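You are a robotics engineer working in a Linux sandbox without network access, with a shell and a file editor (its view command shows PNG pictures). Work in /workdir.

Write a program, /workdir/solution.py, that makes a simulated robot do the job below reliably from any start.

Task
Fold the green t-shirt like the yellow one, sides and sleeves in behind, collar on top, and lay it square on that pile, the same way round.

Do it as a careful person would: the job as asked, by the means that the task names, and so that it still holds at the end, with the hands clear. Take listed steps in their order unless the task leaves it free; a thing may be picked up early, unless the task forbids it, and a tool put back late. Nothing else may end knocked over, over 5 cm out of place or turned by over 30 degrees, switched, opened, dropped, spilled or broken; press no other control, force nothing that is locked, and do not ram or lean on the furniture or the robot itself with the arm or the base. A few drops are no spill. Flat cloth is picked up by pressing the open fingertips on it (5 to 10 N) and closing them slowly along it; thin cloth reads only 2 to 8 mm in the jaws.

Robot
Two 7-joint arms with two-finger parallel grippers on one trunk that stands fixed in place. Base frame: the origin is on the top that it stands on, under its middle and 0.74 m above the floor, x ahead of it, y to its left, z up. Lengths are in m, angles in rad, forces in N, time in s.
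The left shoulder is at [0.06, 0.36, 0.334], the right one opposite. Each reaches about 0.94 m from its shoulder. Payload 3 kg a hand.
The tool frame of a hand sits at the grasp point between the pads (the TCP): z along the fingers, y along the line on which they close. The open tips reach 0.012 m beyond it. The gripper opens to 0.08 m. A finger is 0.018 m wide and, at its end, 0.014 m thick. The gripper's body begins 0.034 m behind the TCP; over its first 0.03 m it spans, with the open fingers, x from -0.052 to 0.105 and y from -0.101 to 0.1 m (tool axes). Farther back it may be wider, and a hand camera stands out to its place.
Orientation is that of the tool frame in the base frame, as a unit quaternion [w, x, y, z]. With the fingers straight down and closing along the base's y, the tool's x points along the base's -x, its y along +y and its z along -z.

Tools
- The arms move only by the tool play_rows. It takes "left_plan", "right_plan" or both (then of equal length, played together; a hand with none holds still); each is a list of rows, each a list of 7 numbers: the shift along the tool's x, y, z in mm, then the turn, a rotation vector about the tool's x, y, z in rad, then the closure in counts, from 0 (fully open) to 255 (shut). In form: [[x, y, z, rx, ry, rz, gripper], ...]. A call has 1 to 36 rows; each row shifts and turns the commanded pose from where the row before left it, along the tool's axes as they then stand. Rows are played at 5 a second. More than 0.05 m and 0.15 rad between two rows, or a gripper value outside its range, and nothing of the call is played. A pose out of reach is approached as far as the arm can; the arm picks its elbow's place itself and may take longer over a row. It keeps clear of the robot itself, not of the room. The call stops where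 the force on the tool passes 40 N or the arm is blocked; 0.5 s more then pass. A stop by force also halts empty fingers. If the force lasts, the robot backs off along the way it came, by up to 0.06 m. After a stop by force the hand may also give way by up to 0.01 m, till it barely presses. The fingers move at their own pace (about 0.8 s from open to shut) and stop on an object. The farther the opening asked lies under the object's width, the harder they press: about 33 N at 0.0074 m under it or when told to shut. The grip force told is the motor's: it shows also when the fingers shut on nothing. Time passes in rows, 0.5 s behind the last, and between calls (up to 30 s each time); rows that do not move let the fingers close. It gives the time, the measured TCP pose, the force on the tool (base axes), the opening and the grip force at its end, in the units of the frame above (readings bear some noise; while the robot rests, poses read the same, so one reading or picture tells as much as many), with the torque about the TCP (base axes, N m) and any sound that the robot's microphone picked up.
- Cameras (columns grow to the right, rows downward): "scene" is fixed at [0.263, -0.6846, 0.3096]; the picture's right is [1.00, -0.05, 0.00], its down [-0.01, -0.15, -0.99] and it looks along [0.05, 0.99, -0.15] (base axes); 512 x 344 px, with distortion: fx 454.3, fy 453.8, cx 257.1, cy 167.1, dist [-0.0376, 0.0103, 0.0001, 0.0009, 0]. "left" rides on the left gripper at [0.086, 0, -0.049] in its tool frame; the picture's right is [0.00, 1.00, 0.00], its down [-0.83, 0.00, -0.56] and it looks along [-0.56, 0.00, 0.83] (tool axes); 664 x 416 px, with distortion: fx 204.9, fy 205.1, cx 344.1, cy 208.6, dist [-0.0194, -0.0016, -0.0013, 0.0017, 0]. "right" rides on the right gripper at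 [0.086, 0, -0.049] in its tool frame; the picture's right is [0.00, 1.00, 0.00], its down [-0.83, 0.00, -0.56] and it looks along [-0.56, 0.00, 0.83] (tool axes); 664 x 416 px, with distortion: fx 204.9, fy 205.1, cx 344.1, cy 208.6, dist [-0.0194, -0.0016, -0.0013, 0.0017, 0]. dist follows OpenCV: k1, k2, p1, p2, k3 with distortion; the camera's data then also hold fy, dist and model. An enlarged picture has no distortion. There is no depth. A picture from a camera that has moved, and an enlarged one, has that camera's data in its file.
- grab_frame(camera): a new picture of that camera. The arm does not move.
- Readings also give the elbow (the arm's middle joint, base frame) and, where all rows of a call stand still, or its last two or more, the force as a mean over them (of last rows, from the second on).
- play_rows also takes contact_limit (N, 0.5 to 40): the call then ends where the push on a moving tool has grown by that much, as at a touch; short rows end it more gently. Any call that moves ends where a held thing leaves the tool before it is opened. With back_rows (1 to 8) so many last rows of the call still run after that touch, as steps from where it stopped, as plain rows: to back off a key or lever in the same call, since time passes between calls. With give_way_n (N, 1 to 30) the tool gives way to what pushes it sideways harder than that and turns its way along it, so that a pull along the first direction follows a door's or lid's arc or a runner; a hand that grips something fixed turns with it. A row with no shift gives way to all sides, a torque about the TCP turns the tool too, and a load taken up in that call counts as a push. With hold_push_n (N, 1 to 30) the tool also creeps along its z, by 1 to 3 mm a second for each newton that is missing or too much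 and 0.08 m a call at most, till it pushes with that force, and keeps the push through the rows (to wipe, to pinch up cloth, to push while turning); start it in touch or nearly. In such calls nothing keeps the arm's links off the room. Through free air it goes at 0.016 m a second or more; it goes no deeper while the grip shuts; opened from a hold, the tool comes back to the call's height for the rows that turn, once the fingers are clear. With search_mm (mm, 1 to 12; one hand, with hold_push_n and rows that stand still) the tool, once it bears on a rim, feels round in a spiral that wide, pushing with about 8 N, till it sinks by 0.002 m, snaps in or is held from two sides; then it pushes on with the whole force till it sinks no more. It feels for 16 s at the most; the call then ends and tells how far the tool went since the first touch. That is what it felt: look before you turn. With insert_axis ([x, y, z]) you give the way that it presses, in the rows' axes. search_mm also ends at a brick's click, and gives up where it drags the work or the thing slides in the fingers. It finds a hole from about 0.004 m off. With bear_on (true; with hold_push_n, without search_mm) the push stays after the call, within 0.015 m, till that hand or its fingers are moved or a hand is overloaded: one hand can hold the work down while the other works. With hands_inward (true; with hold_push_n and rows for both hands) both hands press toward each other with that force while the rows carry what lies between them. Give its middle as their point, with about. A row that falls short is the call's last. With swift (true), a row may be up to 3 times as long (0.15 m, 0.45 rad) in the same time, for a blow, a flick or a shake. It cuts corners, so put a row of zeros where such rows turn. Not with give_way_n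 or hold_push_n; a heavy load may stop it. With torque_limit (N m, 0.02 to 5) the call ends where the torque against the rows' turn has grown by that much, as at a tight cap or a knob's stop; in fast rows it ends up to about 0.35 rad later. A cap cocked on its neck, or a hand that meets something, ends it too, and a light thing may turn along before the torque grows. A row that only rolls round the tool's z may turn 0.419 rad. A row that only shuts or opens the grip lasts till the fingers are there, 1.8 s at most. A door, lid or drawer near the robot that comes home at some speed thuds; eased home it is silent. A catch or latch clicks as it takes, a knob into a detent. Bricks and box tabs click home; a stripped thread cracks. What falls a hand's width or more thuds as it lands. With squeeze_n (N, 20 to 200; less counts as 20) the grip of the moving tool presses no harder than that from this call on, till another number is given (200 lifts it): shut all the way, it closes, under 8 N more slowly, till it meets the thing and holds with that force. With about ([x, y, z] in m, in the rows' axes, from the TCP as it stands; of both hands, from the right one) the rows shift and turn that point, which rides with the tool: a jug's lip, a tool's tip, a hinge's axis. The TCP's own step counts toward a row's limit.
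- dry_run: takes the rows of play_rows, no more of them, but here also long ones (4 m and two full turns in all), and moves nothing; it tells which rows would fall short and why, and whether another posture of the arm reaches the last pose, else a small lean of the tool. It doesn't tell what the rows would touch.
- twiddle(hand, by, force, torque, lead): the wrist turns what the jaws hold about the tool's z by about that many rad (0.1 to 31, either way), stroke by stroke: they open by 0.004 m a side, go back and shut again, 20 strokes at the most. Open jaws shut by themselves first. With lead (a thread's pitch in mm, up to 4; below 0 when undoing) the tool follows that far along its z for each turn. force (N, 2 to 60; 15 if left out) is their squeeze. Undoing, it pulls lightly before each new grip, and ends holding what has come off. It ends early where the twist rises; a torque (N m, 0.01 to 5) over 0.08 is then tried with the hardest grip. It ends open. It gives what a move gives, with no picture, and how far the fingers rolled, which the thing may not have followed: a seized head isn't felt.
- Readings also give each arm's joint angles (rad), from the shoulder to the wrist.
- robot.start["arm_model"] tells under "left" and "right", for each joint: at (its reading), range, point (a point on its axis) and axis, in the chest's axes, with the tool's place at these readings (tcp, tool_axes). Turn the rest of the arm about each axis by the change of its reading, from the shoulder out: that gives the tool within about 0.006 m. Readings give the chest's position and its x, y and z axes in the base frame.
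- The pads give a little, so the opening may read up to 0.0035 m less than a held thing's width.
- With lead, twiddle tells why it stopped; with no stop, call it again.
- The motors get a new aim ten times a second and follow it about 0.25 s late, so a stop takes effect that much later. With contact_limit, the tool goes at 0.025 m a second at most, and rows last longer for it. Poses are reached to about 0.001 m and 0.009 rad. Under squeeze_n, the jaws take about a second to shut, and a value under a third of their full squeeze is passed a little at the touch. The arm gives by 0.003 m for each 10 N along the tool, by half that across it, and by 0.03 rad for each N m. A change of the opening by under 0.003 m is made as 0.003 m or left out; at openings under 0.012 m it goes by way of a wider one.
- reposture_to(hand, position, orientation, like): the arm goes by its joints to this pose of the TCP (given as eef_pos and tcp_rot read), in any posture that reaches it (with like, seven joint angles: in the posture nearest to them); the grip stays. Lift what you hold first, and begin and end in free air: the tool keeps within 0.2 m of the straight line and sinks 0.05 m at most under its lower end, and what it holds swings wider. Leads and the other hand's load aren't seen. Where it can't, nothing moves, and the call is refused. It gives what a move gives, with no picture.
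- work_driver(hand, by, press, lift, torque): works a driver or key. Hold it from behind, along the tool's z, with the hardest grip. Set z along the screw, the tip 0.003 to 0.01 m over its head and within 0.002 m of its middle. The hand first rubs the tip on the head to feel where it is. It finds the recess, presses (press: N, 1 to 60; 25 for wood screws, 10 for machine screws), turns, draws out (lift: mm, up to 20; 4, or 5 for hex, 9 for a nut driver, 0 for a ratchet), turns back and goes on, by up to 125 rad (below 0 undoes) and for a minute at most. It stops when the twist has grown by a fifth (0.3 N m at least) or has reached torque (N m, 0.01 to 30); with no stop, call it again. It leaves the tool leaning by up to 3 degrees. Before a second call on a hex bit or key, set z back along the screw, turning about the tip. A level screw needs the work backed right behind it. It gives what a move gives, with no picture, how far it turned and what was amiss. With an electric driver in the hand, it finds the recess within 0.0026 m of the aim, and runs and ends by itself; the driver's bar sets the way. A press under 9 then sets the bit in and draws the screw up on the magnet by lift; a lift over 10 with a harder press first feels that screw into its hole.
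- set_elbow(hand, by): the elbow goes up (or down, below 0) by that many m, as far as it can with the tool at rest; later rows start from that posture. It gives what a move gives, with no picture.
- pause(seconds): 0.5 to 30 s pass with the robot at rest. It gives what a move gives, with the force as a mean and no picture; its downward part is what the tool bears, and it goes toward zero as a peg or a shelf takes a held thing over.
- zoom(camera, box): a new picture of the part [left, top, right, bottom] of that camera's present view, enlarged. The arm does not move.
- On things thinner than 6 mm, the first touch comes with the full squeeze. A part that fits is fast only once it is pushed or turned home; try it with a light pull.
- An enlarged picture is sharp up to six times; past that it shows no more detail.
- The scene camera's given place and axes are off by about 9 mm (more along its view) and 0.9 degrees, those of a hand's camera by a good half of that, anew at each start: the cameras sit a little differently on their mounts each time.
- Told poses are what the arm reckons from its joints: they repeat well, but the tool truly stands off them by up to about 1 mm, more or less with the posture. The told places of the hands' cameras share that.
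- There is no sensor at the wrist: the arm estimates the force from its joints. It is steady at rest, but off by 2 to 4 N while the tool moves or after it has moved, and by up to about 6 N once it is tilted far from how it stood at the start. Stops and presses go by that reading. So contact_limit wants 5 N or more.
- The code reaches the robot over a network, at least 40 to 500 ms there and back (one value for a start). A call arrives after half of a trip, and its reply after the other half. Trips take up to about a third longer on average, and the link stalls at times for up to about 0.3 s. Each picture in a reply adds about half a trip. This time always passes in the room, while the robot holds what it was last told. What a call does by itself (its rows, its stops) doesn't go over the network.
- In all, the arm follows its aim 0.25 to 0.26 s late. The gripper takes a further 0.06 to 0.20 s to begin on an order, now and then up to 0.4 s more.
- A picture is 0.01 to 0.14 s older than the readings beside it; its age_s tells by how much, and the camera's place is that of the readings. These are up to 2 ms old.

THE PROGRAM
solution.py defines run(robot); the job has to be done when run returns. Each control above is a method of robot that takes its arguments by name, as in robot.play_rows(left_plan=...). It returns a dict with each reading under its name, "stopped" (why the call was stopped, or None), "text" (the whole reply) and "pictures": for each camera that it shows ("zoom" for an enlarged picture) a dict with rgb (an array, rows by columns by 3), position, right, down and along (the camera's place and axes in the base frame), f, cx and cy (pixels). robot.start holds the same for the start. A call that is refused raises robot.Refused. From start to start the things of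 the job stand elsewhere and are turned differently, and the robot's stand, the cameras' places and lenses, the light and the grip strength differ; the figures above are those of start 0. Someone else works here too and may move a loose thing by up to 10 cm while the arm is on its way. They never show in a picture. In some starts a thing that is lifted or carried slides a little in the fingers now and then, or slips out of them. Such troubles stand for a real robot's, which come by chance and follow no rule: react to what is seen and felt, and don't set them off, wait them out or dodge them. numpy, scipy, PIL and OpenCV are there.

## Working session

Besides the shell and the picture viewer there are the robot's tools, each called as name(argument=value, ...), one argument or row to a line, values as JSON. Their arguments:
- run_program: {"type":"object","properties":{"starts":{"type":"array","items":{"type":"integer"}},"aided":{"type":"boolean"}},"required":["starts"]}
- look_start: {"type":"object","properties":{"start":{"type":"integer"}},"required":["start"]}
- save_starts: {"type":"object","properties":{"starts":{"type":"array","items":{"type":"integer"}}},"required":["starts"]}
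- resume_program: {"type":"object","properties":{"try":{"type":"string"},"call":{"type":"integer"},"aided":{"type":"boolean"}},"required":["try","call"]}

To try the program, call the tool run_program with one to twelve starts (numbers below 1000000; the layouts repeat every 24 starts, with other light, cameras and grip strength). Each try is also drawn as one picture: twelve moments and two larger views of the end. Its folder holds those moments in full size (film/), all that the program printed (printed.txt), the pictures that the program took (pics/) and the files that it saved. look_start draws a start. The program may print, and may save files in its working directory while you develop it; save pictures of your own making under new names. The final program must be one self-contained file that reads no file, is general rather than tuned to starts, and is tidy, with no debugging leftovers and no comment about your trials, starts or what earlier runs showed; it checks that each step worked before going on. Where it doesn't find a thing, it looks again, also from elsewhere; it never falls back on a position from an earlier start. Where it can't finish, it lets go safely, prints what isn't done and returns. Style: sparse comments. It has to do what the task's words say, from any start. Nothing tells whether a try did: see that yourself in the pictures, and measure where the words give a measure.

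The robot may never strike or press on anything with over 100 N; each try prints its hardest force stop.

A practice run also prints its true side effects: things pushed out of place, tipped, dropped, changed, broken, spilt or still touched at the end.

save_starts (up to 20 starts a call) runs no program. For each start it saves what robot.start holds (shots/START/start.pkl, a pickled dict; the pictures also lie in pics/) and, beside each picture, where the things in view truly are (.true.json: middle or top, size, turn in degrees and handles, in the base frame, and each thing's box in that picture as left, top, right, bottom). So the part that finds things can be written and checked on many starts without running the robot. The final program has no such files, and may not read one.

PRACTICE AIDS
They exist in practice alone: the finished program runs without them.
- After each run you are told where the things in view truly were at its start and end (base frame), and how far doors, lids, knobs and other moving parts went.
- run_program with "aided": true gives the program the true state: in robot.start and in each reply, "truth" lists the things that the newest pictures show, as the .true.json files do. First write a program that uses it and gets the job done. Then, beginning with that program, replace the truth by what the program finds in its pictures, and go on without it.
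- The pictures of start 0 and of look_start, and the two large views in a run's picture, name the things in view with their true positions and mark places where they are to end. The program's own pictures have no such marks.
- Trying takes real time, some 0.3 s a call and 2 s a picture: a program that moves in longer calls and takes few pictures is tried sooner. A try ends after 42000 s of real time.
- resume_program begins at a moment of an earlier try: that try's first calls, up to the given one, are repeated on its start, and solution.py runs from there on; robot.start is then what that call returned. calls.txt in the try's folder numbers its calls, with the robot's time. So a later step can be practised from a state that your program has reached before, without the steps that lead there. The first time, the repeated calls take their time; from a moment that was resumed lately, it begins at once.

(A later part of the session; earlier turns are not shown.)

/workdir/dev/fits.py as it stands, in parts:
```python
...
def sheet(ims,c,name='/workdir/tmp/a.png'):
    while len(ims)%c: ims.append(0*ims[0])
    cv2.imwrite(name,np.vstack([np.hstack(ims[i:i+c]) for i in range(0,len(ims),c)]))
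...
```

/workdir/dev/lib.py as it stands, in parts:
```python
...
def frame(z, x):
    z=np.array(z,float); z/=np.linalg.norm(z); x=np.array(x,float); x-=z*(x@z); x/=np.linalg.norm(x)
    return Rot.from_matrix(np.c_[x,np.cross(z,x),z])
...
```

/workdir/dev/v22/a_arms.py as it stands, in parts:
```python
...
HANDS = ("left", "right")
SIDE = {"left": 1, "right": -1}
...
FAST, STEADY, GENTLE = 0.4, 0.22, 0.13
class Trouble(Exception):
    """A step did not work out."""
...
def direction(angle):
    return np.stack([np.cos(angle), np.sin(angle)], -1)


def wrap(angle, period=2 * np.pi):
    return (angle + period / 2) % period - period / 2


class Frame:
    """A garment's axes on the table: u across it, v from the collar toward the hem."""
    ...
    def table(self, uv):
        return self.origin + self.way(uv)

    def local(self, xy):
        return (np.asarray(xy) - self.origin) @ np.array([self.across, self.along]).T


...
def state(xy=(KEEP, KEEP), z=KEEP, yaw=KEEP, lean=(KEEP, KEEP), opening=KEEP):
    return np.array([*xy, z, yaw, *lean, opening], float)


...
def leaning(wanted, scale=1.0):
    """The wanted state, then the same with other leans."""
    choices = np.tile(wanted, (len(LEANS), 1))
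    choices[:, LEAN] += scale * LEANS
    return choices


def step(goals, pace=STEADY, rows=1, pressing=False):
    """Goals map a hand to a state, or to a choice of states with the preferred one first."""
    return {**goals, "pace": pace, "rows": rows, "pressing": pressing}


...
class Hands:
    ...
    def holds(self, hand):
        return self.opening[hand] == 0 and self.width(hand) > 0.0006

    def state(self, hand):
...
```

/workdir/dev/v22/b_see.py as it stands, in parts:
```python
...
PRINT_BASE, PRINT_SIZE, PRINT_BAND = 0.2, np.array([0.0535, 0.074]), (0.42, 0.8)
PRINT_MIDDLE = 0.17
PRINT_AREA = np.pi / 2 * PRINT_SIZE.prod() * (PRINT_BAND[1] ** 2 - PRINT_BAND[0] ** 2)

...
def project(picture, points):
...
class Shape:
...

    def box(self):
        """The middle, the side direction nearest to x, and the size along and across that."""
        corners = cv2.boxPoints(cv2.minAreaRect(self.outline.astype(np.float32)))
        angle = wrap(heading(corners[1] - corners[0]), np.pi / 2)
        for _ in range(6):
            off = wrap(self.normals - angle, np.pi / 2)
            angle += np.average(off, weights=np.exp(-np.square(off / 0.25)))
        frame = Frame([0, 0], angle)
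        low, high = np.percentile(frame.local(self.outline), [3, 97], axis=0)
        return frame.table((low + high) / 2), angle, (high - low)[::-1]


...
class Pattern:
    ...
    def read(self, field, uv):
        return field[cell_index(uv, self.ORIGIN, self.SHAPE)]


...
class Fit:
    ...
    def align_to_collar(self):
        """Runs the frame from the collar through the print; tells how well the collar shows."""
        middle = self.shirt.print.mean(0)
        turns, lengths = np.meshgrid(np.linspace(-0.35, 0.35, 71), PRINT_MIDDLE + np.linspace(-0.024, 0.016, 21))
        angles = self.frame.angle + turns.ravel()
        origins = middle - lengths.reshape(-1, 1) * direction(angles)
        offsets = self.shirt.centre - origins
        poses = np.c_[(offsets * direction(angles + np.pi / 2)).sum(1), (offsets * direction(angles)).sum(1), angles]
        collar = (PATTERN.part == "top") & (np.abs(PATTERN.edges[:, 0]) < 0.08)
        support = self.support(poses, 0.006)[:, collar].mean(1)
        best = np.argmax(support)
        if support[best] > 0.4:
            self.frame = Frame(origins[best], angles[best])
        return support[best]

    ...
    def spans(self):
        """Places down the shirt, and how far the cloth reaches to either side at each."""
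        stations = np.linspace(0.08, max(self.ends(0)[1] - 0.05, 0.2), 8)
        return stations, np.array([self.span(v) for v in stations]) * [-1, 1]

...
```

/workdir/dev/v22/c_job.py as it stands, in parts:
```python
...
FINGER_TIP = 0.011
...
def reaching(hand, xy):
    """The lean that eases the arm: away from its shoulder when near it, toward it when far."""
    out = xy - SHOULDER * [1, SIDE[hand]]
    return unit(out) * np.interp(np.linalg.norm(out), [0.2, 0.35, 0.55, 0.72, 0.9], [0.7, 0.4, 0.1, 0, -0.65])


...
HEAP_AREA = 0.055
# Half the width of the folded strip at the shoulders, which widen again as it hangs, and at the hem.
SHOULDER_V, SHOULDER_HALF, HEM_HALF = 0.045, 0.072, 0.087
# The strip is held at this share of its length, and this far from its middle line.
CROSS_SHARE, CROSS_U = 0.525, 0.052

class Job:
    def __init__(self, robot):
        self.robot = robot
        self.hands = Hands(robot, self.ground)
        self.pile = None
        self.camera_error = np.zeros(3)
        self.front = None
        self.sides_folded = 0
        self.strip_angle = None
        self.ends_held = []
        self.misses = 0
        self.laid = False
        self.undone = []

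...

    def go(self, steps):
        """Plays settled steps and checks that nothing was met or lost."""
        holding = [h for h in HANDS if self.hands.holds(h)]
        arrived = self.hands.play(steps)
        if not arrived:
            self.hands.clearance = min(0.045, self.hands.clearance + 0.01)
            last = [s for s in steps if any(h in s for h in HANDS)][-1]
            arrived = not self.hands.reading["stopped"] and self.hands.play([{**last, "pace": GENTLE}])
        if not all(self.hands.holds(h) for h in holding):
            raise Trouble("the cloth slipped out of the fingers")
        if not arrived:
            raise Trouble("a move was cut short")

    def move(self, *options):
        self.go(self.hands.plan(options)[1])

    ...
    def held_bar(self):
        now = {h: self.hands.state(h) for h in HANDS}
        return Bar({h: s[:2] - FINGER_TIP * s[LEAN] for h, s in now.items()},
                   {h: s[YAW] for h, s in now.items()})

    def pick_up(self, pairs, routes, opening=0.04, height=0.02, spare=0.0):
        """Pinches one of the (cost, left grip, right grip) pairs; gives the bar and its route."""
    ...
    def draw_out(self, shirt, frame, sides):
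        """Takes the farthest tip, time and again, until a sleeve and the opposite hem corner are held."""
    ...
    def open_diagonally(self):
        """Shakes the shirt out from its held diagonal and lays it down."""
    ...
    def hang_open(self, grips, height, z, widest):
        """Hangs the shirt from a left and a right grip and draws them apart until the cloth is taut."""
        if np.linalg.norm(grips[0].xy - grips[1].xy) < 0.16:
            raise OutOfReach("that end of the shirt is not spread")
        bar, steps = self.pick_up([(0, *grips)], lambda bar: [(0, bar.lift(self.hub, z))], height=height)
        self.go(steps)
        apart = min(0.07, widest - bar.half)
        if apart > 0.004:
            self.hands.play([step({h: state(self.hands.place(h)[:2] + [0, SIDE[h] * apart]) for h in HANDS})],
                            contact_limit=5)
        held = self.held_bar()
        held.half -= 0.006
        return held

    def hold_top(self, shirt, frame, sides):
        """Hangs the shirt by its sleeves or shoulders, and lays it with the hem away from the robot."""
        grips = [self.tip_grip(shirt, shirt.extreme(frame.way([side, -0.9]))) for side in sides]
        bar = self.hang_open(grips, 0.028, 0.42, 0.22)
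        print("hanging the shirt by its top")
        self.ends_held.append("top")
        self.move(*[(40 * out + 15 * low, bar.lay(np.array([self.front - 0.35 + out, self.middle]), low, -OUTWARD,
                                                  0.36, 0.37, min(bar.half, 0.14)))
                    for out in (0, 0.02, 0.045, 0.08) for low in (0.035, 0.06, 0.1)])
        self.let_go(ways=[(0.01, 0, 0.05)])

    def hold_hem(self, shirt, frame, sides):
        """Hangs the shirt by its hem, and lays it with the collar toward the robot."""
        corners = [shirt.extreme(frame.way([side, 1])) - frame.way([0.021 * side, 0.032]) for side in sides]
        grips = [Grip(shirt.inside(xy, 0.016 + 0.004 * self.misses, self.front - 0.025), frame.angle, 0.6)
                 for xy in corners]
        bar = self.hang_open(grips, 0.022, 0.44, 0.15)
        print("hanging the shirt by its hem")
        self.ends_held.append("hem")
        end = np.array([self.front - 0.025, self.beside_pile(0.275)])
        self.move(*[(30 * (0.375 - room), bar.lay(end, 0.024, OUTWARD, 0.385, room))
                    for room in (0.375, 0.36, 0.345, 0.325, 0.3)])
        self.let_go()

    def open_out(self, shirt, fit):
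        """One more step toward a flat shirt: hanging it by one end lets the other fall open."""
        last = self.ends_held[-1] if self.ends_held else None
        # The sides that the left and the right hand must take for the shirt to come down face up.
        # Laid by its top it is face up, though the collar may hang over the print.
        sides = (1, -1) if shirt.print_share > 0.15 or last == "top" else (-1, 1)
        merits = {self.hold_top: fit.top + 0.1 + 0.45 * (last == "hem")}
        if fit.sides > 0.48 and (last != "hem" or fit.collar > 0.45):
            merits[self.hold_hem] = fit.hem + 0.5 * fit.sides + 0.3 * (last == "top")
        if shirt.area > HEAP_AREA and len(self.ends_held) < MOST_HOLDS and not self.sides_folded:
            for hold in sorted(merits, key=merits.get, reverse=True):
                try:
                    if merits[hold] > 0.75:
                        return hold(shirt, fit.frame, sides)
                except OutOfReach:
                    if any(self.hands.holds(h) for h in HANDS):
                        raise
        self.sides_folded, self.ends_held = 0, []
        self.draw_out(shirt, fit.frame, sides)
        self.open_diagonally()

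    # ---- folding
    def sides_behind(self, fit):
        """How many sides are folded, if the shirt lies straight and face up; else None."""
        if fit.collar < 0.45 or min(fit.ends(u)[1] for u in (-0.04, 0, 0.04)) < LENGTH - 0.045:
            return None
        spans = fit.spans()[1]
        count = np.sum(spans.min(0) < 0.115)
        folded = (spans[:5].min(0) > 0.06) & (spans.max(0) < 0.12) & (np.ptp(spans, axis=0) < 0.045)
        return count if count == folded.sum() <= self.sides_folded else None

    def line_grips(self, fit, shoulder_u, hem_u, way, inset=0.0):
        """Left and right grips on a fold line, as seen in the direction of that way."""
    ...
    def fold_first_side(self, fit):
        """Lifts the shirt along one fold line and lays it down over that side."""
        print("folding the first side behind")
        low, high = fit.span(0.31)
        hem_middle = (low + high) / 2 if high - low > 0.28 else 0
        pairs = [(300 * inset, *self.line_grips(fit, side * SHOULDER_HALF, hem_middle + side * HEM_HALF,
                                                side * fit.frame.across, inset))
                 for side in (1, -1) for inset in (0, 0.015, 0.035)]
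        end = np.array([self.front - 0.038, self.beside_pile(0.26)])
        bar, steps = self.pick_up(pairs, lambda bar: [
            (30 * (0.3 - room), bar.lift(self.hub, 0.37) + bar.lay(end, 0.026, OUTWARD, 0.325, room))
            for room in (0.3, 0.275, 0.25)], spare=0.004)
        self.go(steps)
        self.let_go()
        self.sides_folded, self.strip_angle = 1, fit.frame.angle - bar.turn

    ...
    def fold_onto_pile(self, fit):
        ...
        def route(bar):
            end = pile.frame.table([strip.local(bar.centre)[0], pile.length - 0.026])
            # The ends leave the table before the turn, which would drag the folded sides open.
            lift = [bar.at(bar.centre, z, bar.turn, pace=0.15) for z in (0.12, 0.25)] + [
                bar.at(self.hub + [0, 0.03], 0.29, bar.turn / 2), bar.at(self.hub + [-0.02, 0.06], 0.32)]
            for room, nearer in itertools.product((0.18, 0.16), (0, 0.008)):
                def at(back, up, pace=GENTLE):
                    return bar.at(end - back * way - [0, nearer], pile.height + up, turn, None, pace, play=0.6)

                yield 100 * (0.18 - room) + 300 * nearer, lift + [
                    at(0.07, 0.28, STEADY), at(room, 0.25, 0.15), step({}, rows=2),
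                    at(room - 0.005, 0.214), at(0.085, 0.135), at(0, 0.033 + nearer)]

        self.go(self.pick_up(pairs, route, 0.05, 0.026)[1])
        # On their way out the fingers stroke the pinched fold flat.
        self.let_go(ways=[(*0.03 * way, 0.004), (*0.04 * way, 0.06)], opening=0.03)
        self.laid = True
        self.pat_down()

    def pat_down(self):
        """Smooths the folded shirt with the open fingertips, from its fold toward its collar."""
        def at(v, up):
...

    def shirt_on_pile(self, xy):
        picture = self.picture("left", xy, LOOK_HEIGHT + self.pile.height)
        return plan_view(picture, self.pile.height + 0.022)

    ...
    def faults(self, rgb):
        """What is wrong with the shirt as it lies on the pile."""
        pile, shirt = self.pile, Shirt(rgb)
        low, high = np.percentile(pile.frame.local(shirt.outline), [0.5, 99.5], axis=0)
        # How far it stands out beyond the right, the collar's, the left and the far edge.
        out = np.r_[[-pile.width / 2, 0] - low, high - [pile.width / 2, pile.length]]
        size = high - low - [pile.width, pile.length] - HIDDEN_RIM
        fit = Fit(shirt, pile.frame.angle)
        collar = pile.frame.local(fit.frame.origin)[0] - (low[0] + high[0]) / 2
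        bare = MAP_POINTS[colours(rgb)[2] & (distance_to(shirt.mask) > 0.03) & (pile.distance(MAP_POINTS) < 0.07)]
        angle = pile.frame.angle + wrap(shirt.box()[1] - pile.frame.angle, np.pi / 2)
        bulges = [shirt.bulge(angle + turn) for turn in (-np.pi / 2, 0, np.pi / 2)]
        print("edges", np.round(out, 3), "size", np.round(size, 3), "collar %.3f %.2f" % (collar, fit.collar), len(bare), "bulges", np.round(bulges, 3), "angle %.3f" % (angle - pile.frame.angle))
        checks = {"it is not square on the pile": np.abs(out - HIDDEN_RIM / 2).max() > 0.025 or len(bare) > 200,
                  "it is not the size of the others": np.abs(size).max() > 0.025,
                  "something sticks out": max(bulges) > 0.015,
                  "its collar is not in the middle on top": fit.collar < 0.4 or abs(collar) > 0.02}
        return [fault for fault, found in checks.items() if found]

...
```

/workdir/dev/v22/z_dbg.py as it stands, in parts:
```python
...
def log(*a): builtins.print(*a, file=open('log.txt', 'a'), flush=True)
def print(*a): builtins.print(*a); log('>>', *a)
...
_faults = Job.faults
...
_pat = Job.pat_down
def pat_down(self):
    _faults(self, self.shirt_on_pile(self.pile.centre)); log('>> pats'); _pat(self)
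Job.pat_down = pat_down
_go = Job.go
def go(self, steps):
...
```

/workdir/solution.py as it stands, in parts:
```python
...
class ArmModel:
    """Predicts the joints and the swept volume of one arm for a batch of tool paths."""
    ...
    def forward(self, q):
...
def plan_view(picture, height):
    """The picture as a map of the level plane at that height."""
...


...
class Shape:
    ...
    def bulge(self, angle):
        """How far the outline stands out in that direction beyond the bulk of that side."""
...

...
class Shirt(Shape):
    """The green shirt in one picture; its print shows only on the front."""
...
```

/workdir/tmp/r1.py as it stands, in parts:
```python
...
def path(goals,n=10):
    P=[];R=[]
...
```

View /workdir/tmp/a.png

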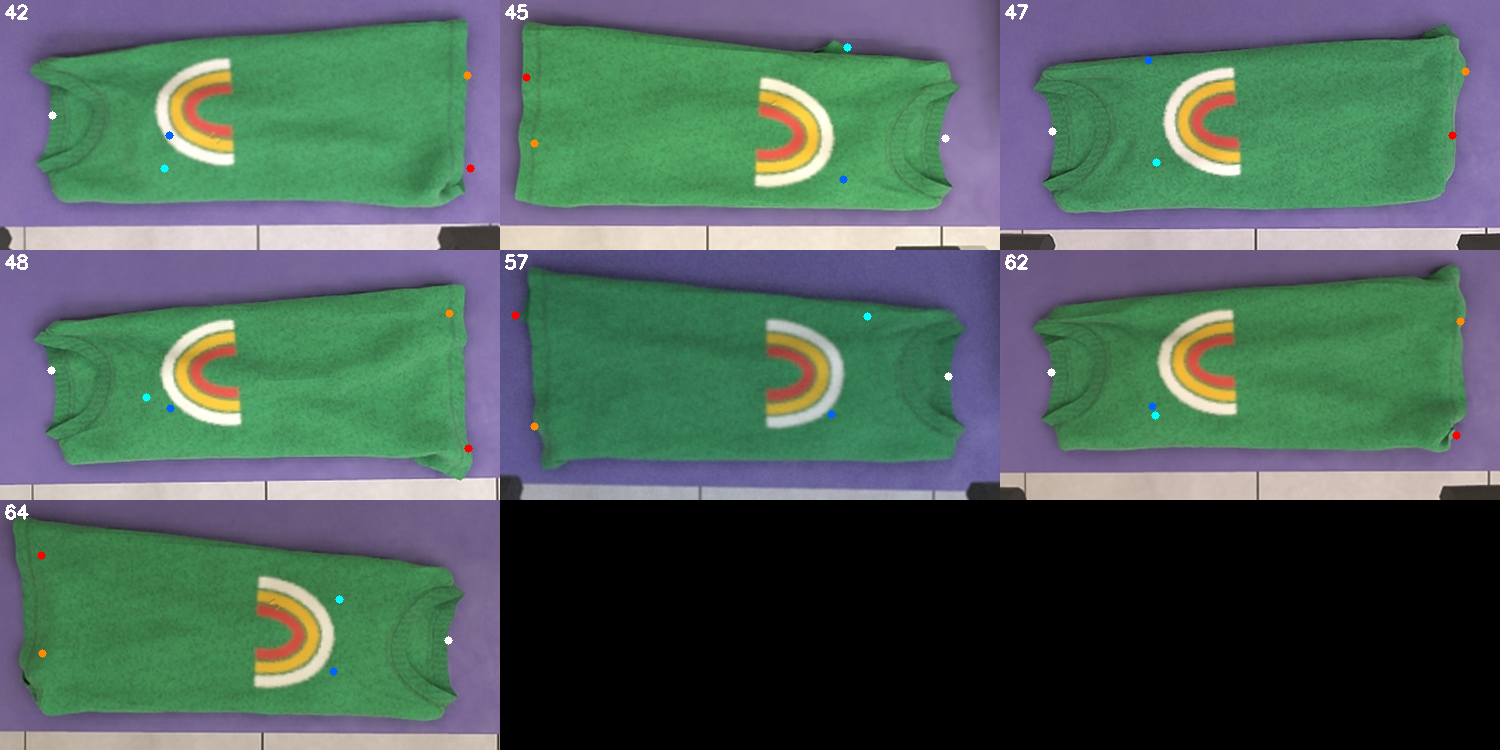

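```bash
cd /workdir; python3 - <<'E'
import re
p='dev/new/b_see.py'; s=open(p).read()
s=s.replace("PRINT_MIDDLE = 0.17\n","PRINT_MIDDLE = np.array([0.003, 0.17])\n")
s=s.replace("""        turns, lengths = np.meshgrid(np.linspace(-0.35, 0.35, 71), PRINT_MIDDLE + np.linspace(-0.024, 0.016, 21))
        angles = self.frame.angle + turns.ravel()
        origins = middle - lengths.reshape(-1, 1) * direction(angles)
""","""        u, v = PRINT_MIDDLE
        turns, lengths = np.meshgrid(np.linspace(-0.35, 0.35, 71), v + np.linspace(-0.024, 0.016, 21))
        angles = self.frame.angle + turns.ravel()
        origins = middle - lengths.reshape(-1, 1) * direction(angles) - u * direction(angles + np.pi / 2)
""")
s=s.replace("""    def box(self):""","""    def flare(self, frame, side):
        \"\"\"How far that side stands out beyond the line from its shoulder to its far end.\"\"\"
        u, v = frame.local(self.outline).T
        stations = np.linspace(v.min() + 0.04, v.max() - 0.025, 30)
        reach = np.array([(side * u[np.abs(v - station) < 0.003]).max() for station in stations])
        return (reach - np.linspace(reach[0], reach[-1], len(reach))).max()

    def box(self):""")
open(p,'w').write(s)

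p='dev/new/c_job.py'; s=open(p).read()
def rep(a,b):
    global s
    assert s.count(a)==1,a
    s=s.replace(a,b)
rep("""# Half the width of the folded strip at the shoulders, which widen again as it hangs, and at the hem.
SHOULDER_V, SHOULDER_HALF, HEM_HALF = 0.045, 0.072, 0.087
""","""# Half the width of the folded strip at the shoulders and at the hem; both widen again as it hangs.
SHOULDER_V, SHOULDER_HALF, HEM_HALF = 0.045, 0.075, 0.079
FOLD_ROLL = 0.006
""")
rep("CROSS_SHARE, CROSS_U = 0.525, 0.052","CROSS_SHARE, CROSS_U = 0.535, 0.052")
rep("""        self.ends_held = []
        self.misses = 0
""","""        self.ends_held = []
        self.laid_face_up = False
        self.misses = 0
""")
rep("""                            contact_limit=5)
        held = self.held_bar()
""","""                            contact_limit=5)
        self.check_grip(HANDS)
        held = self.held_bar()
""")
rep("""    def go(self, steps):""","""    def check_grip(self, hands):
        if not all(self.hands.holds(h) for h in hands):
            raise Trouble("the cloth slipped out of the fingers")

    def go(self, steps):""")
rep("""        if not all(self.hands.holds(h) for h in holding):
            raise Trouble("the cloth slipped out of the fingers")
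""","""        self.check_grip(holding)
""")
rep("""        self.ends_held.append("top")
""","""        self.ends_held.append("top")
        self.laid_face_up = True
""")
rep("""        self.ends_held.append("hem")
""","""        self.ends_held.append("hem")
        self.laid_face_up = False
""")
rep("""        # Laid by its top it is face up, though the collar may hang over the print.
        sides = (1, -1) if shirt.print_share > 0.15 or last == "top" else (-1, 1)
""","""        # Until it has been laid by its hem, a fold may cover the print.
        sides = (1, -1) if shirt.print_share > 0.15 or self.laid_face_up else (-1, 1)
""")
rep("""        self.sides_folded, self.ends_held = 0, []
        self.draw_out(shirt, fit.frame, sides)
        self.open_diagonally()
""","""        self.sides_folded, self.ends_held, self.laid_face_up = 0, [], False
        self.draw_out(shirt, fit.frame, sides)
        self.open_diagonally()
        self.laid_face_up = shirt.area > HEAP_AREA
""")
rep("""        count = np.sum(spans.min(0) < 0.115)
        folded = (spans[:5].min(0) > 0.06) & (spans.max(0) < 0.12) & (np.ptp(spans, axis=0) < 0.045)
        return count if count == folded.sum() <= self.sides_folded else None
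""","""        flat = spans.min(0) > (0.115 if self.sides_folded else 0.139)
        folded = (spans[:5].min(0) > 0.058) & (spans.max(0) < 0.112) & (np.ptp(spans, axis=0) < 0.04)
        return folded.sum() if all(flat | folded) and folded.sum() <= self.sides_folded else None
""")
rep("""        pairs = [(300 * inset, *self.line_grips(fit, side * SHOULDER_HALF, hem_middle + side * HEM_HALF,
                                                side * fit.frame.across, inset))
""","""        shoulder, hem = SHOULDER_HALF - FOLD_ROLL, HEM_HALF - FOLD_ROLL
        pairs = [(300 * inset, *self.line_grips(fit, side * shoulder, hem_middle + side * hem,
                                                side * fit.frame.across, inset))
""")
rep("pile.length - 0.026])","pile.length - 0.027])")
rep("self.pick_up(pairs, route, 0.05, 0.026)","self.pick_up(pairs, route, 0.06, 0.027)")
rep("""        self.pat_down()

""","""        self.pat_down()
        self.square_up()

""")
rep("""    def shirt_on_pile(self, xy):""","""    def square_up(self):
        \"\"\"Nudges both sides of the folded shirt in to the edges of the pile.\"\"\"
        pile = self.pile
        facing = np.sign(pile.frame.across[1])

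        def at(v, out, up, pace=GENTLE):
            goals = {}
            for hand in HANDS:
                xy = pile.frame.table([facing * SIDE[hand] * (pile.width / 2 + out), v])
                lean = [reaching(hand, xy)[0], 0.3 * SIDE[hand]]
                goals[hand] = leaning(state(xy + FINGER_TIP * np.array(lean), pile.height + up,
                                            wrap(pile.frame.angle, np.pi), lean, 0), 0.5)
            return step(goals, pace)

        self.move(*[(100 * first, [at(0.15, 0.06, 0.13, FAST)]
                     + [s for v in np.linspace(0.135, first, 3)
                        for s in (at(v, 0.05, 0.012), at(v, 0.01, 0.012, 0.1), step({}), at(v, 0.05, 0.012))]
                     + [at(0.13, 0.06, 0.13, STEADY)]) for first in (0.06, 0.075, 0.09)])

    def shirt_on_pile(self, xy):""")
rep("""        print("edges", np.round(out, 3),""","""        flares = [shirt.flare(Frame(shirt.centre, angle), side) for side in (-1, 1)]
        print("edges", np.round(out, 3), "flares", np.round(flares, 3),""")
rep("max(bulges) > 0.015,","max(bulges) > 0.015 or max(flares) > 0.018,")
open(p,'w').write(s)
E
cat dev/build.sh dev/mocks.sh; ls dev; sed -n 1,200p dev/mock.py
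```

```text
#!/bin/bash
cd /workdir/dev/new
if [ $# -gt 0 ]; then cat a_arms.py b_see.py c_job.py "$@"; else cat a_arms.py b_see.py c_job.py | grep -v 'print("edges"'; fi > /workdir/solution.py
#!/bin/bash
# usage: mocks.sh kind:start ...
cd /workdir; export OMP_NUM_THREADS=1
printf '%s\n' "$@" | xargs -P2 -I{} bash -c 'a={}; k=${a%:*}; s=${a#*:}; o=$(python3 dev/mock.py $k $s 2>&1 | sed -e "s/hanging the shirt by its //; s/folding the //; s/ side behind//; s/drawing the shirt out by its //; s/shirt across and onto the //" | uniq -c | sed "s/^ *1 //; s/^ *//" | tr "\n" ";" | cut -c1-600); echo "== $a: $o"; grep -E "find_pile" runs/m_start$s/log.txt | cut -c1-120; echo "   infeasible: $(grep -B1 -E "best \[.10[0-9][0-9].0.\]" runs/m_start$s/log.txt | grep -oE "plan [0-9]+ options.*" | grep 10..\\.0 | sed "s/cpu ...//" | sort | uniq -c | tr "\n" ";") repos $(grep -c repo runs/m_start$s/log.txt)"'
base.py
build.sh
cloth.py
debug.py
decide.py
e1.py
e10.py
e2.py
e3.py
e4.py
e5.py
e6.py
e7.py
e8.py
e9.py
ends.py
fits.py
grid.py
hands.py
kin.py
lib.py
mk.sh
mock.py
mocks.sh
new
pk.py
see.py
sheet.py
tops.py
tops2.py
v18
v20
v21
v22
vis.py
x.py
import sys,os,pickle,importlib.util,time
import numpy as np,cv2
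from scipy.spatial.transform import Rotation as Rot
class Static:
    def __init__(s,seed):
        s.poly=np.array([[0.19,0.2],[0.49,0.2],[0.49,-0.08],[0.55,-0.07],[0.58,-0.17],[0.49,-0.21],[0.19,-0.21],[0.10,-0.17],[0.13,-0.07],[0.19,-0.08]])
    def advance(s,dt,tools): pass
    def width(s,h): return 0.004
    def floor(s,p,R,w): return 0.004
    def force(s,h): return np.zeros(3)
    def draw(s,im,proj): cv2.fillPoly(im,[proj(np.c_[s.poly,np.full(len(s.poly),0.004)]).astype(np.int32)],(45,125,65))
    def truth(s): return {'name':'green t-shirt','own_corners':[[*s.poly[i],0] for i in(0,1,4,7)],'neck':[0.34,-0.22,0],'lies_open':1}
def pile_y(start): return 0.535 if start%24==7 else 0.335 if start%24 in(9,11,13,17,21) else 0.435
class Refused(Exception): pass
def tostate(S,p,R):
    up=R.apply([0,0,-1]); lean=np.arccos(np.clip(up[2],-1,1))*S.unit(up[:2]); u=Rot.from_rotvec([lean[1],-lean[0],0])*R
    return np.r_[p,S.heading(u.apply([-1,0,0])),lean,0]
class Mock:
    Refused=Refused
    def __init__(s,S,start,cloth):
        s.S=S; d=pickle.load(open(f'/workdir/shots/{start%24}/start.pkl','rb')); s.d=d; s.cloth=cloth
        s.M={h:S.ArmModel(d['arm_model'][h],np.array(d['chest position']),S.SIDE[h]) for h in S.HANDS}
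        s.q={h:np.array(d[h+'_joint angles']) for h in S.HANDS}; s.w={h:0.08 for h in S.HANDS}; s.t=0; s.np=0
        if os.environ.get('STATE'):
            r=pickle.load(open(os.environ['STATE'],'rb'))
            for h in S.HANDS:
                s.q[h]=np.array(r[h+'_joint angles']); s.w[h]=r[h+'_grip_width']
        s.dy=pile_y(start)-0.435; s.err=np.random.default_rng(start).normal(size=3)*[0.005,0.005,0.008]; s.cpu=time.process_time(); s.pressed=set()
        s.start=dict(s.read(),arm_model=d['arm_model']); s.start['pictures']={c:s.render(c) for c in('scene','left','right')}
    def pose(s,h):
        p,R,_,_=s.M[h].forward(s.q[h][None]); return p[0],Rot.from_matrix(R[0])
    def read(s,stopped=None):
        r={'time':s.t,'stopped':stopped,'text':stopped or '','pictures':{},'chest position':s.d['chest position'],'truth':[s.cloth.truth()]}
        for h in s.q:
            p,R=s.pose(h); r[h+'_eef_pos']=p.tolist(); r[h+'_tcp_rot']=np.roll(R.as_quat(),1).tolist(); r[h+'_joint angles']=s.q[h].tolist()
            r[h+'_grip_width']=max(s.w[h],s.cloth.width(h)) if s.w[h]<0.002 else s.w[h]; r[h+'_grasp_force']=25 if s.w[h]<0.002 else 0; r[h+'_ft_force']=(s.cloth.force(h)+[0,0,7.0*(h in s.pressed)]).tolist()
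        return r
    def tick(s,dt):
        s.t+=dt; s.cloth.advance(dt,{h:(*s.pose(h),s.w[h]) for h in s.q})
    def goto(s,h,p,R): s.q[h]=s.M[h].follow(s.q[h][None],tostate(s.S,p,R)[None,None])[0,-1]
    def play_rows(s,left_plan=None,right_plan=None,swift=False,hold_push_n=None,contact_limit=None,**kw):
        plans={h:np.array(p) for h,p in(('left',left_plan),('right',right_plan)) if p is not None}
        n={len(p) for p in plans.values()}; assert len(n)==1; n=n.pop(); assert 1<=n<=36
        assert not(swift and hold_push_n)
        k=3 if swift else 1
        for p in plans.values():
            assert np.linalg.norm(p[:,:3],axis=1).max()<=50*k+1e-6 and np.linalg.norm(p[:,3:6],axis=1).max()<=0.15*k+1e-6 and p[:,6].min()>=0 and p[:,6].max()<=255
        cur={h:s.pose(h) for h in plans}; stopped=None
        s.pressed=set(plans) if hold_push_n else set()
        if hold_push_n:
            for h in plans:
                p,R=cur[h]; z=R.apply([0,0,1]); drop=min(0.08,(p[2]-0.012-s.cloth.floor(p,R,s.w[h]))/-z[2]); cur[h]=(p+z*drop,R); s.goto(h,*cur[h])
            s.tick(1.0)
        f0={h:s.cloth.force(h) for h in plans}
        for i in range(n):
            sub=max(2,int(max(np.linalg.norm(p[i,:3]) for p in plans.values())/2.5)) if contact_limit else 2
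            for j in range(1,sub+1):
                for h,p in plans.items():
                    s.goto(h,cur[h][0]+cur[h][1].apply(p[i,:3])/1000*j/sub,cur[h][1]*Rot.from_rotvec(p[i,3:6]*j/sub))
                    s.w[h]+=np.clip(0.08*(1-p[i,6]/255)-s.w[h],-0.01,0.01)
                s.tick(0.1)
                if contact_limit and any(np.linalg.norm(s.cloth.force(h)-f0[h])>contact_limit or s.pose(h)[0][2]-0.012<s.cloth.floor(*s.pose(h),s.w[h]) for h in plans): stopped='touch'; break
            if stopped: break
            for h,p in plans.items(): cur[h]=(cur[h][0]+cur[h][1].apply(p[i,:3])/1000,cur[h][1]*Rot.from_rotvec(p[i,3:6]))
        for j in range(8):
            for h,p in plans.items(): s.w[h]+=np.clip(0.08*(1-p[i,6]/255)-s.w[h],-0.01,0.01)
            s.tick(0.1)
        return s.read(stopped)
    def pause(s,seconds): s.tick(seconds); return s.read()
    def reposture_to(s,hand,position,orientation,like=None):
        if like is not None: s.q[hand]=np.array(like,float)
        for k in range(10): s.goto(hand,np.array(position),Rot.from_quat(np.roll(orientation,-1)))
        s.tick(3); return s.read()
    def render(s,c,box=None):
        pic={k:v for k,v in s.d['pictures'][c].items() if k not in('dist','fy','rgb')}; H,W=s.d['pictures'][c]['rgb'].shape[:2]
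        if c!='scene':
            p,R=s.pose(c); pic.update(position=p+R.apply([0.086,0,-0.049]),right=R.apply([0,1,0]),down=R.apply([-0.8287,0,-0.5597]),along=R.apply([-0.5597,0,0.8287]))
        if box is not None:
            k=min(W/(box[2]-box[0]),H/(box[3]-box[1])); cx,cy=(box[0]+box[2])/2,(box[1]+box[3])/2
            pic.update(f=pic['f']*k,cx=W/2+(pic['cx']-cx)*k,cy=H/2+(pic['cy']-cy)*k)
        told=dict(pic)
        if c=='left': pic['position']=pic['position']+s.err[0]*pic['right']+s.err[1]*pic["down"]+s.err[2]*pic["along"]
        im=np.full((H,W,3),(190,180,175),np.uint8); proj=lambda P:s.S.project(pic,np.asarray(P,float))
        def rect(x0,x1,y0,y1,z,col):
            v,u=np.indices((H,W)); d=((u-pic['cx'])/pic['f'])[...,None]*pic['right']+((v-pic['cy'])/pic['f'])[...,None]*pic['down']+pic['along']
            t=(z-pic['position'][2])/np.minimum(d[...,2],-1e-6); P=pic['position']+d*t[...,None]
            im[(P[...,0]>x0)&(P[...,0]<x1)&(P[...,1]>y0+s.dy)&(P[...,1]<y1+s.dy)]=col
        rect(-0.2,0.52,-0.73,0.81,0,(112,88,150)); rect(0.205,0.434,0.348,0.537,0.02,(170,160,150)); rect(0.217,0.434,0.34,0.529,0.042,(205,150,50))
        rect(0.205,0.22,0.38,0.39,0.042,(170,120,40)); rect(0.205,0.22,0.48,0.49,0.042,(170,120,40)); rect(0.25,0.27,0.39,0.48,0.042,(170,120,40))
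        s.cloth.draw(im,proj,pic) if hasattr(s.cloth,'x') else s.cloth.draw(im,proj)
        told['rgb']=im; return told
    def grab_frame(s,camera,box=None):
        s.tick(0.4); r=s.read(); p=s.render(camera,box); r['pictures']={camera if box is None else 'zoom':p}
        s.np+=1; os.makedirs('pics',exist_ok=True); cv2.imwrite(f'pics/{s.np:03d}_{camera}.png',p['rgb'][:,:,::-1]); return r
    def zoom(s,camera,box): return s.grab_frame(camera,box)
if __name__=='__main__':
    import shutil
    for start in map(int,sys.argv[2:]):
        d=f'/workdir/runs/m_start{start}'; shutil.rmtree(d,ignore_errors=True); os.makedirs(d); os.chdir(d)
        sp=importlib.util.spec_from_file_location('sol','/workdir/solution.py'); S=importlib.util.module_from_spec(sp); sp.loader.exec_module(S)
        if sys.argv[1]=='static': cloth=Static(start)
        else:
            sys.path.insert(0,'/workdir/dev'); import cloth as C; cloth=C.Cloth(start,sys.argv[1],(0.32,pile_y(start)))
        m=Mock(S,start,cloth); t=time.time(); S.run(m); print('start',start,'sim %.0f real %.0f'%(m.t,time.time()-t),cloth.report() if hasattr(cloth,'report') else '')
```

```bash
cd /workdir; python3 - <<'E'
p='dev/new/z_dbg.py'; s=open(p).read()
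s=s[:s.index("_go = Job.go")]
s+="""_square = Job.square_up
def square_up(self):
    _faults(self, self.shirt_on_pile(self.pile.centre)); log('>> squares'); _square(self)
Job.square_up = square_up
LAST_START, TIME_LIMIT = 0, 330
"""
s=s.replace("""    _faults(self, self.shirt_on_pile(self.pile.centre)); log('>> pats'); _pat(self)""","""    log('>> pats'); _pat(self)""")
open(p,'w').write(s)
E
dev/build.sh z_dbg.py; time dev/mocks.sh far:1 far:7 far:17 near:9; for s in 1 7 17 9; do sed -n '/>> squares/,$p' runs/m_start$s/log.txt | cut -c1-330 | head -8; done
```

```text
== far:7: first;second;pile;2 edges [-0.004 -0.017  0.006  0.006] flares [0.014 0.007] size [-0.005 -0.018] collar -0.003 0.73 28 bulges [0.007 0.005 0.008] angle 0.047;done: the shirt lies folded on the pile;start 7 sim 103 real 15 ;
  find_pile [0.322 0.535] a -0.000 h 0.046 size 0.228 0.194 err [-0.001 -0.001  0.003] front 0.520
   infeasible:  repos 0
== far:1: first;second;3 tips;top;not done: the shirt is not folded and not on the pile;start 1 sim 344 real 36 ;
  find_pile [0.321 0.435] a 0.000 h 0.046 size 0.232 0.196 err [-0.004 -0.001  0.008] front 0.518
   infeasible:  repos 3
== near:9: first;second;pile;2 edges [-0.01  -0.019  0.01  -0.002] flares [0.009 0.011] size [-0.007 -0.028] collar 0.004 0.74 24 bulges [0.01  0.004 0.008] angle 0.025;not done: it is not the size of the others;start 9 sim 117 real 13 ;
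  find_pile [0.321 0.334] a 0.000 h 0.046 size 0.224 0.188 err [-0.001  0.004 -0.006] front 0.516
   infeasible:  repos 3
== far:17: first;4 tips;top;hem;not done: the shirt is not folded and not on the pile;start 17 sim 338 real 36 ;
  find_pile [0.322 0.335] a 0.000 h 0.046 size 0.229 0.194 err [-0.001 -0.006  0.001] front 0.518
   infeasible:  repos 4
>> squares
    failed at 1.0 {1: 'm2=-0.045 q=[-0.3  0.2 -0.4  2.2 -0.3  1.2 -0.6]', -1: 'm0=0.050 q=[0.9 0.8 0.3 1.4 0.5 0.6 0.7]'}
    failed at 1.0 {1: 'm2=-0.045 q=[-0.3  0.2 -0.4  2.2 -0.3  1.2 -0.6]', -1: 'm0=0.050 q=[0.9 0.8 0.3 1.4 0.5 0.6 0.7]'}
  plan 3 options cpu 0.1 best ['1001.0', '1001.0']
pic 9 top {'own_corners': [[0.243, 0.49, 0.044], [0.251, 0.603, 0.044], [0.297, 0.627, 0.044], [0.334, 0.504, 0.044]], 'neck': [0.241, 0.548, 0.044], 'lies_open': 0, 'corners': None, 'top_z': None}
  fit A0.034 p0.72 q0.00 t0.62 s0.00 h0.00 c0.73 [0.232 0.538] 0.06 len 0.203 spans [93 98 99 99 96 91 89 80] [90 93 91 87 85 83 81 77]
>> edges [-0.004 -0.017  0.006  0.006] flares [0.014 0.007] size [-0.005 -0.018] collar -0.003 0.73 28 bulges [0.007 0.005 0.008] angle 0.047
pic 10 side {'own_corners': [[0.243, 0.49, 0.044], [0.251, 0.603, 0.044], [0.297, 0.627, 0.044], [0.334, 0.504, 0.044]], 'neck': [0.241, 0.548, 0.044], 'lies_open': 0, 'corners': None, 'top_z': None}
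>> squares
  plan 3 options cpu 0.2 best ['6.3']
    chose 0 base 6.0 leans l0.4,0.2 r0.2,-0.2 | l0.4,0.3 r0.0,-0.3 | l0.5,0.3 r0.0,-0.3 |  | l0.4,0.3 r0.0,-0.3 | l0.5,0.3 r0.0,-0.3 | l0.6,0.2 r0.0,-0.3 |  | l0.5,0.3 r0.0,-0.3 | l0.5,0.4 r0.0,-0.3 | l0.5,0.6 r0.0,-0.3 |  | l0.5,0.4 r0.0,-0.3 | l0.4,0.3 r0.0,-0.3 |
  t=110.2 real=13 play n=36 l:[0.273 0.482 0.058] w=0.0000 F=[0. 0. 0.] q=[-0.02  0.21 -0.5   2.72  0.21  0.92 -0.73] r:[0.268 0.186 0.058] w=0.0000 F=[0. 0. 0.] q=[ 0.86  0.56  0.31  2.25 -0.04  0.1   1.15]
  t=111.8 real=13 play n=4 l:[0.342 0.492 0.176] w=0.0000 F=[0. 0. 0.] q=[ 0.03 -0.13 -0.51  2.62  0.01  1.17 -0.46] r:[0.338 0.176 0.176] w=0.0000 F=[0. 0. 0.] q=[0.6  0.33 0.48 2.2  0.07 0.4  0.97]
  plan 5 options cpu 0.1 best ['0.1']
    chose 0 base 0.0 leans l0.6,0.0 r0.2,0.0 |  |
  t=114.4 real=13 play n=9 l:[0.364 0.334 0.507] w=0.0800 F=[0. 0. 0.] q=[ 0.2  -0.38 -0.11  1.98  0.02  2.13  0.11] r:[ 0.46 -0.49  0.33] w=0.0000 F=[0. 0. 0.] q=[-0.2  -0.24 -0.08  2.3  -0.09  1.32 -0.64]
real	0m51.747s
user	1m35.580s
sys	0m4.854s
```

```bash
cd /workdir; cat dev/decide.py; cat > tmp/flare.py <<'E'
import sys,glob,pickle,numpy as np,importlib.util,os
os.chdir('/workdir/tmp')
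sp=importlib.util.spec_from_file_location('sol','/workdir/solution.py'); S=importlib.util.module_from_spec(sp); sp.loader.exec_module(S)
for d in sorted(sum([glob.glob(f'/workdir/runs/{r}_start*') for r in sys.argv[1].split(',')],[])):
    L=open(d+'/log.txt').read().split('\n'); out=[]
    for l in L:
        if l.startswith('pic') and ' top' in l: k=int(l.split()[1])
        if l.startswith('>> edges'):
            p,t=pickle.load(open(d+'/p%02d_top.pkl'%k,'rb'))
            sh=S.Shirt(S.plan_view(p,0.064)); a=S.wrap(sh.box()[1],np.pi/2)
            out.append('p%d fl %s bu %s'%(k,np.round([1000*sh.flare(S.Frame(sh.centre,a),s) for s in(-1,1)]).astype(int),np.round([1000*sh.bulge(a+t) for t in(-np.pi/2,0,np.pi/2)]).astype(int)))
    if out: print(d[14:],' | '.join(out))
E
python3 tmp/flare.py 020,021,022
```

```text
import sys,glob,pickle,re,os,importlib.util,numpy as np,io,contextlib
sys.path.insert(0,'/workdir/dev'); from mock import Mock,Static,pile_y
os.chdir('/workdir/tmp')
src=''.join(open(f'/workdir/dev/new/{f}.py').read() for f in ('a_arms','b_see','c_job'))
import types; S=types.ModuleType('S'); exec(src,S.__dict__)
class Stop(Exception): pass
def decide(d,k,start,held,folded=0,angle=None):
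    L=open(d+'/log.txt').read(); err=np.array(re.search(r'find_pile.*err \[([^\]]*)\]',L)[1].split(),float)
    m=Mock(S,start,Static(0)); j=S.Job(m); j.front=0.518
    P=S.Pile.__new__(S.Pile); P.height,P.length,P.width=0.044,0.219,0.182; P.centre=np.array([0.322,pile_y(start)]); P.frame=S.Frame(P.centre-[0.11,0],0.02); j.pile=P
    j.go_to({'left':S.overhead((0.35,j.middle),0.55),'right':S.parked('right')})
    p,t=pickle.load(open(d+'/p%02d_top.pkl'%k,'rb')); sh=S.Shirt(S.plan_view({**p,'position':np.array(p['position'])-err},0.005),P)
    j.look=lambda *a:sh; j.check_pile=lambda:None; j.ends_held=held; j.sides_folded=folded; j.strip_angle=angle
    c=np.array(t['own_corners']+[t['neck']])[:,:2]
    def pinch(hands,h):
        import traceback; names=[f.name for f in traceback.extract_stack()]
        what=[n for n in names if n.startswith(('hold_','fold_','draw_'))][0]
        def near(h):
            dd=np.linalg.norm(c-j.hands.place(h)[:2],axis=1); return f"{h[0]}:{'h0 h1 s2 s3 nk'.split()[dd.argmin()]}({dd.min()*100:.0f})"
        raise Stop(what[5:]+' '+' '.join(near(h) for h in hands))
    j.pinch=pinch
    try:
        with contextlib.redirect_stdout(io.StringIO()): j.advance()
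    except Stop as e: return str(e)
    except S.Trouble as e: return 'TROUBLE '+str(e)
if __name__=='__main__':
    want=sys.argv[2].split(',')
    for d in sorted(sum([glob.glob(f'/workdir/runs/{r}_start*') for r in sys.argv[1].split(',')],[])):
        start=int(d.split('start')[1]); ph='heap'; out=[]
        for l in open(d+'/log.txt'):
            if l.startswith('pic') and ' top' in l: k=int(l.split()[1])
            if l.startswith('>>'): ph=l.split()[-1] if 'hanging' in l or 'drawing' in l else None
            if l.startswith('  fit') and ph:
                if ph in want: out.append(f"{k} {ph}->"+decide(d,k,start,[ph] if ph in('top','hem') else []))
                ph=None
        if out: print(d[14:].replace('start',''),' | '.join(out),flush=True)
020_start11 p14 fl [ 5 10] bu [7 2 8]
020_start12 p14 fl [4 6] bu [4 2 9]
020_start13 p14 fl [5 7] bu [ 7  3 11]
020_start15 p16 fl [ 4 19] bu [4 3 3]
020_start6 p14 fl [15 17] bu [11  4 14]
020_start7 p14 fl [9 6] bu [7 7 7]
020_start8 p17 fl [4 6] bu [4 7 9]
021_start17 p14 fl [ 2 12] bu [ 5  6 16] | p16 fl [3 3] bu [6 6 6]
021_start20 p14 fl [4 6] bu [9 3 6]
021_start29 p14 fl [8 6] bu [ 3  1 15]
022_start42 p13 fl [7 7] bu [4 6 8] | p14 fl [7 5] bu [6 3 6]
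022_start45 p16 fl [25 11] bu [ 6  4 15] | p17 fl [25 11] bu [ 6  5 15]
022_start47 p16 fl [6 2] bu [3 2 6] | p17 fl [3 1] bu [3 2 8]
022_start48 p13 fl [27  6] bu [12  3 14] | p14 fl [26  3] bu [13  3 10]
022_start57 p17 fl [5 4] bu [5 3 8] | p18 fl [5 4] bu [ 4  2 10]
022_start62 p13 fl [5 3] bu [7 3 6] | p14 fl [5 4] bu [6 2 6]
022_start64 p13 fl [ 9 12] bu [ 7  2 10] | p14 fl [ 9 12] bu [6 2 9]
```

```bash
cd /workdir; grep -E "fit|>>" runs/m_start1/log.txt | head -6 | cut -c1-200; grep -E "fit|>>" runs/m_start17/log.txt | head -4| cut -c1-200; python3 - <<'E'
import sys,glob,cv2,numpy as np,pickle
sys.path.insert(0,'/workdir/dev')
from fits import *
ims=[]
for f in ['runs/020_start7/p02_top.pkl','runs/021_start31/p01_wide.pkl','runs/022_start55/p01_wide.pkl','runs/022_start55/p03_top.pkl']:
    p,t=pickle.load(open(f,'rb')); im=p['rgb'][:,:,::-1].copy()
    for y in (0.76,0.8,0.85):
        for x in np.arange(-0.2,0.53,0.04):
            u,v=project(p,np.array([x,y,0.])); cv2.circle(im,(int(u),int(v)),2,(0,0,255),-1)
    ims.append(cv2.resize(im,(664,416)))
sheet(ims,2)
E
```

```text
  fit A0.132 p0.95 q1.27 t0.94 s0.97 h0.93 c0.89 [0.526 0.003] -3.14 len 0.406 spans [177 221 210 189 149 149 147 145] [188 230 213 193 160 160 160 160]
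>> folding the first side behind
  fit A0.090 p0.95 q0.00 t0.00 s0.00 h0.00 c0.64 [ 0.417 -0.211] -4.70 len 0.408 spans [64 64 61 62 63 65 66 68] [189 216 210 159 157 156 155 155]
>> folding the second side behind
  fit A0.059 p0.95 q0.00 t0.12 s0.00 h0.00 c0.72 [ 0.425 -0.209] -4.71 len 0.407 spans [58 58 56 58 57 57 59 60] [83 99 85 85 91 92 96 98]
>> drawing the shirt out by its tips
  fit A0.132 p0.96 q1.22 t0.86 s0.95 h0.96 c0.84 [0.525 0.007] -3.13 len 0.407 spans [173 217 214 192 148 145 144 141] [194 228 210 159 160 161 163 164]
>> folding the first side behind
  fit A0.091 p0.99 q0.00 t0.00 s0.00 h0.00 c0.65 [ 0.42  -0.234] -4.71 len 0.408 spans [61 61 57 59 60 61 62 62] [188 214 214 195 159 161 161 161]
>> drawing the shirt out by its tips
```

View /workdir/tmp/a.png

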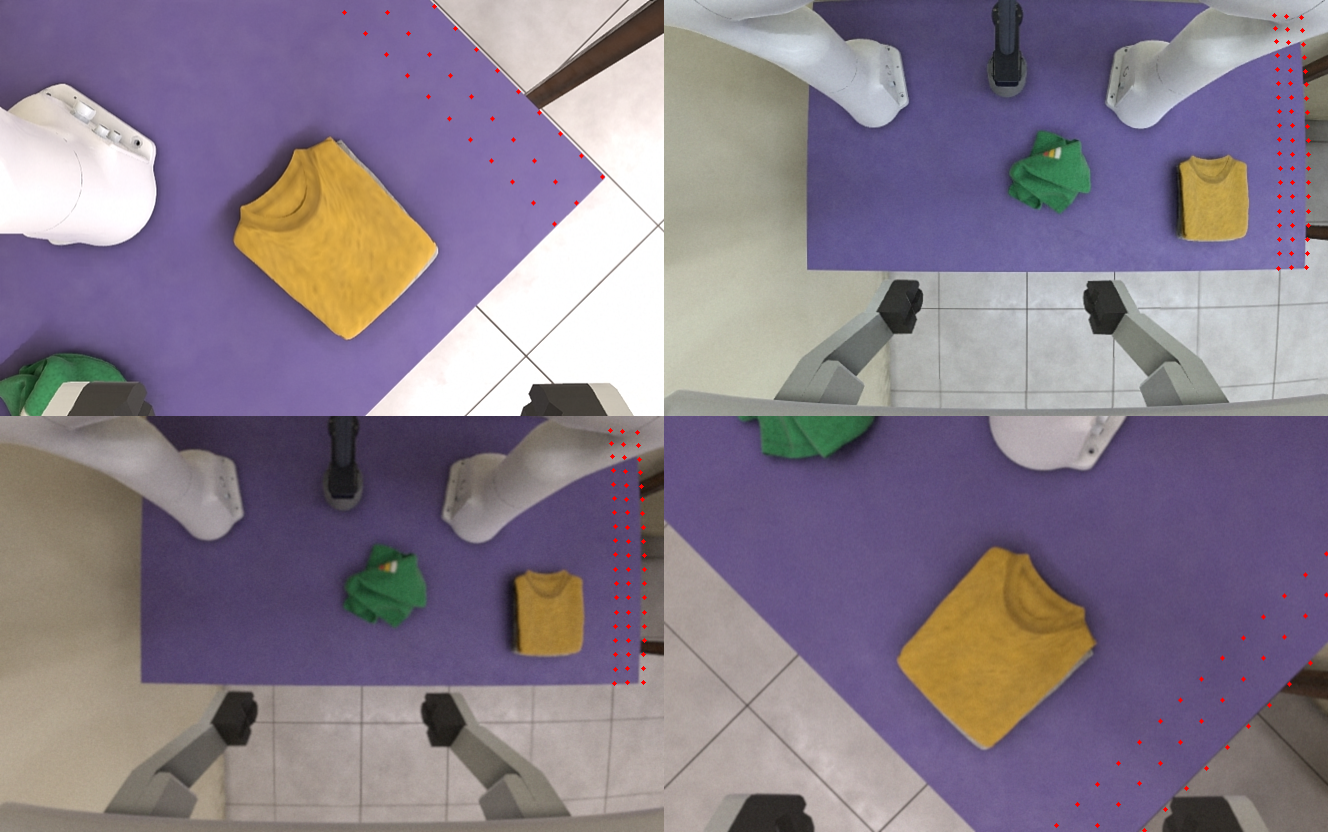

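```bash
cd /workdir; cat > tmp/maxy.py <<'E'
import sys,glob,pickle,re,numpy as np,importlib.util,os
os.chdir('/workdir/tmp')
sp=importlib.util.spec_from_file_location('sol','/workdir/solution.py'); S=importlib.util.module_from_spec(sp); sp.loader.exec_module(S)
out=[]
for d in sorted(sum([glob.glob(f'/workdir/runs/{r}_start*') for r in sys.argv[1].split(',')],[])):
    st=int(d.split('start')[1]); D=pickle.load(open(f'/workdir/shots/{st%24}/start.pkl','rb')); M=S.ArmModel(D['arm_model']['left'],np.array(D['chest position']),1)
    Q=np.array([[float(x) for x in m.split()] for m in re.findall(r' l:\[[^\]]*\] w=\S+ F=\[[^\]]*\] q=\[([^\]]*)\]',open(d+'/log.txt').read())])
    tcp,rot,p,a=M.forward(Q); tool=tcp[:,None]+M.TOOL_BALLS[:,:3]@rot.transpose(0,2,1)
    out.append('%d:%.2f/%.2f'%(st,(tool[...,1]+M.TOOL_BALLS[:,3]).max(),p[...,1].max()+0.13))
print(' '.join(out))
E
python3 tmp/maxy.py 020,021,022
python3 - <<'E'
import pickle,cv2,numpy as np
ims=[pickle.load(open(f'/workdir/shots/{s}/start.pkl','rb'))['pictures']['scene']['rgb'][:,:,::-1] for s in (0,7,9)]
cv2.imwrite('/workdir/tmp/a.png',np.hstack(ims))
E
```

```text
11:0.59/0.62 12:0.62/0.68 13:0.60/0.62 14:0.61/0.64 15:0.62/0.66 16:0.61/0.66 17:0.72/0.75 5:0.61/0.65 6:0.65/0.68 7:0.72/0.75 8:0.63/0.76 9:0.59/0.62 17:0.59/0.68 18:0.63/0.67 19:0.62/0.66 20:0.63/0.66 21:0.59/0.62 23:0.63/0.67 24:0.62/0.66 29:0.63/0.66 31:0.71/0.74 33:0.59/0.62 38:0.61/0.65 40:0.63/0.67 26:0.62/0.66 28:0.62/0.66 35:0.60/0.67 42:0.62/0.80 43:0.62/0.66 45:0.59/0.62 47:0.63/0.75 48:0.63/0.76 55:0.71/0.74 57:0.59/0.62 62:0.62/0.78 64:0.65/0.68
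```

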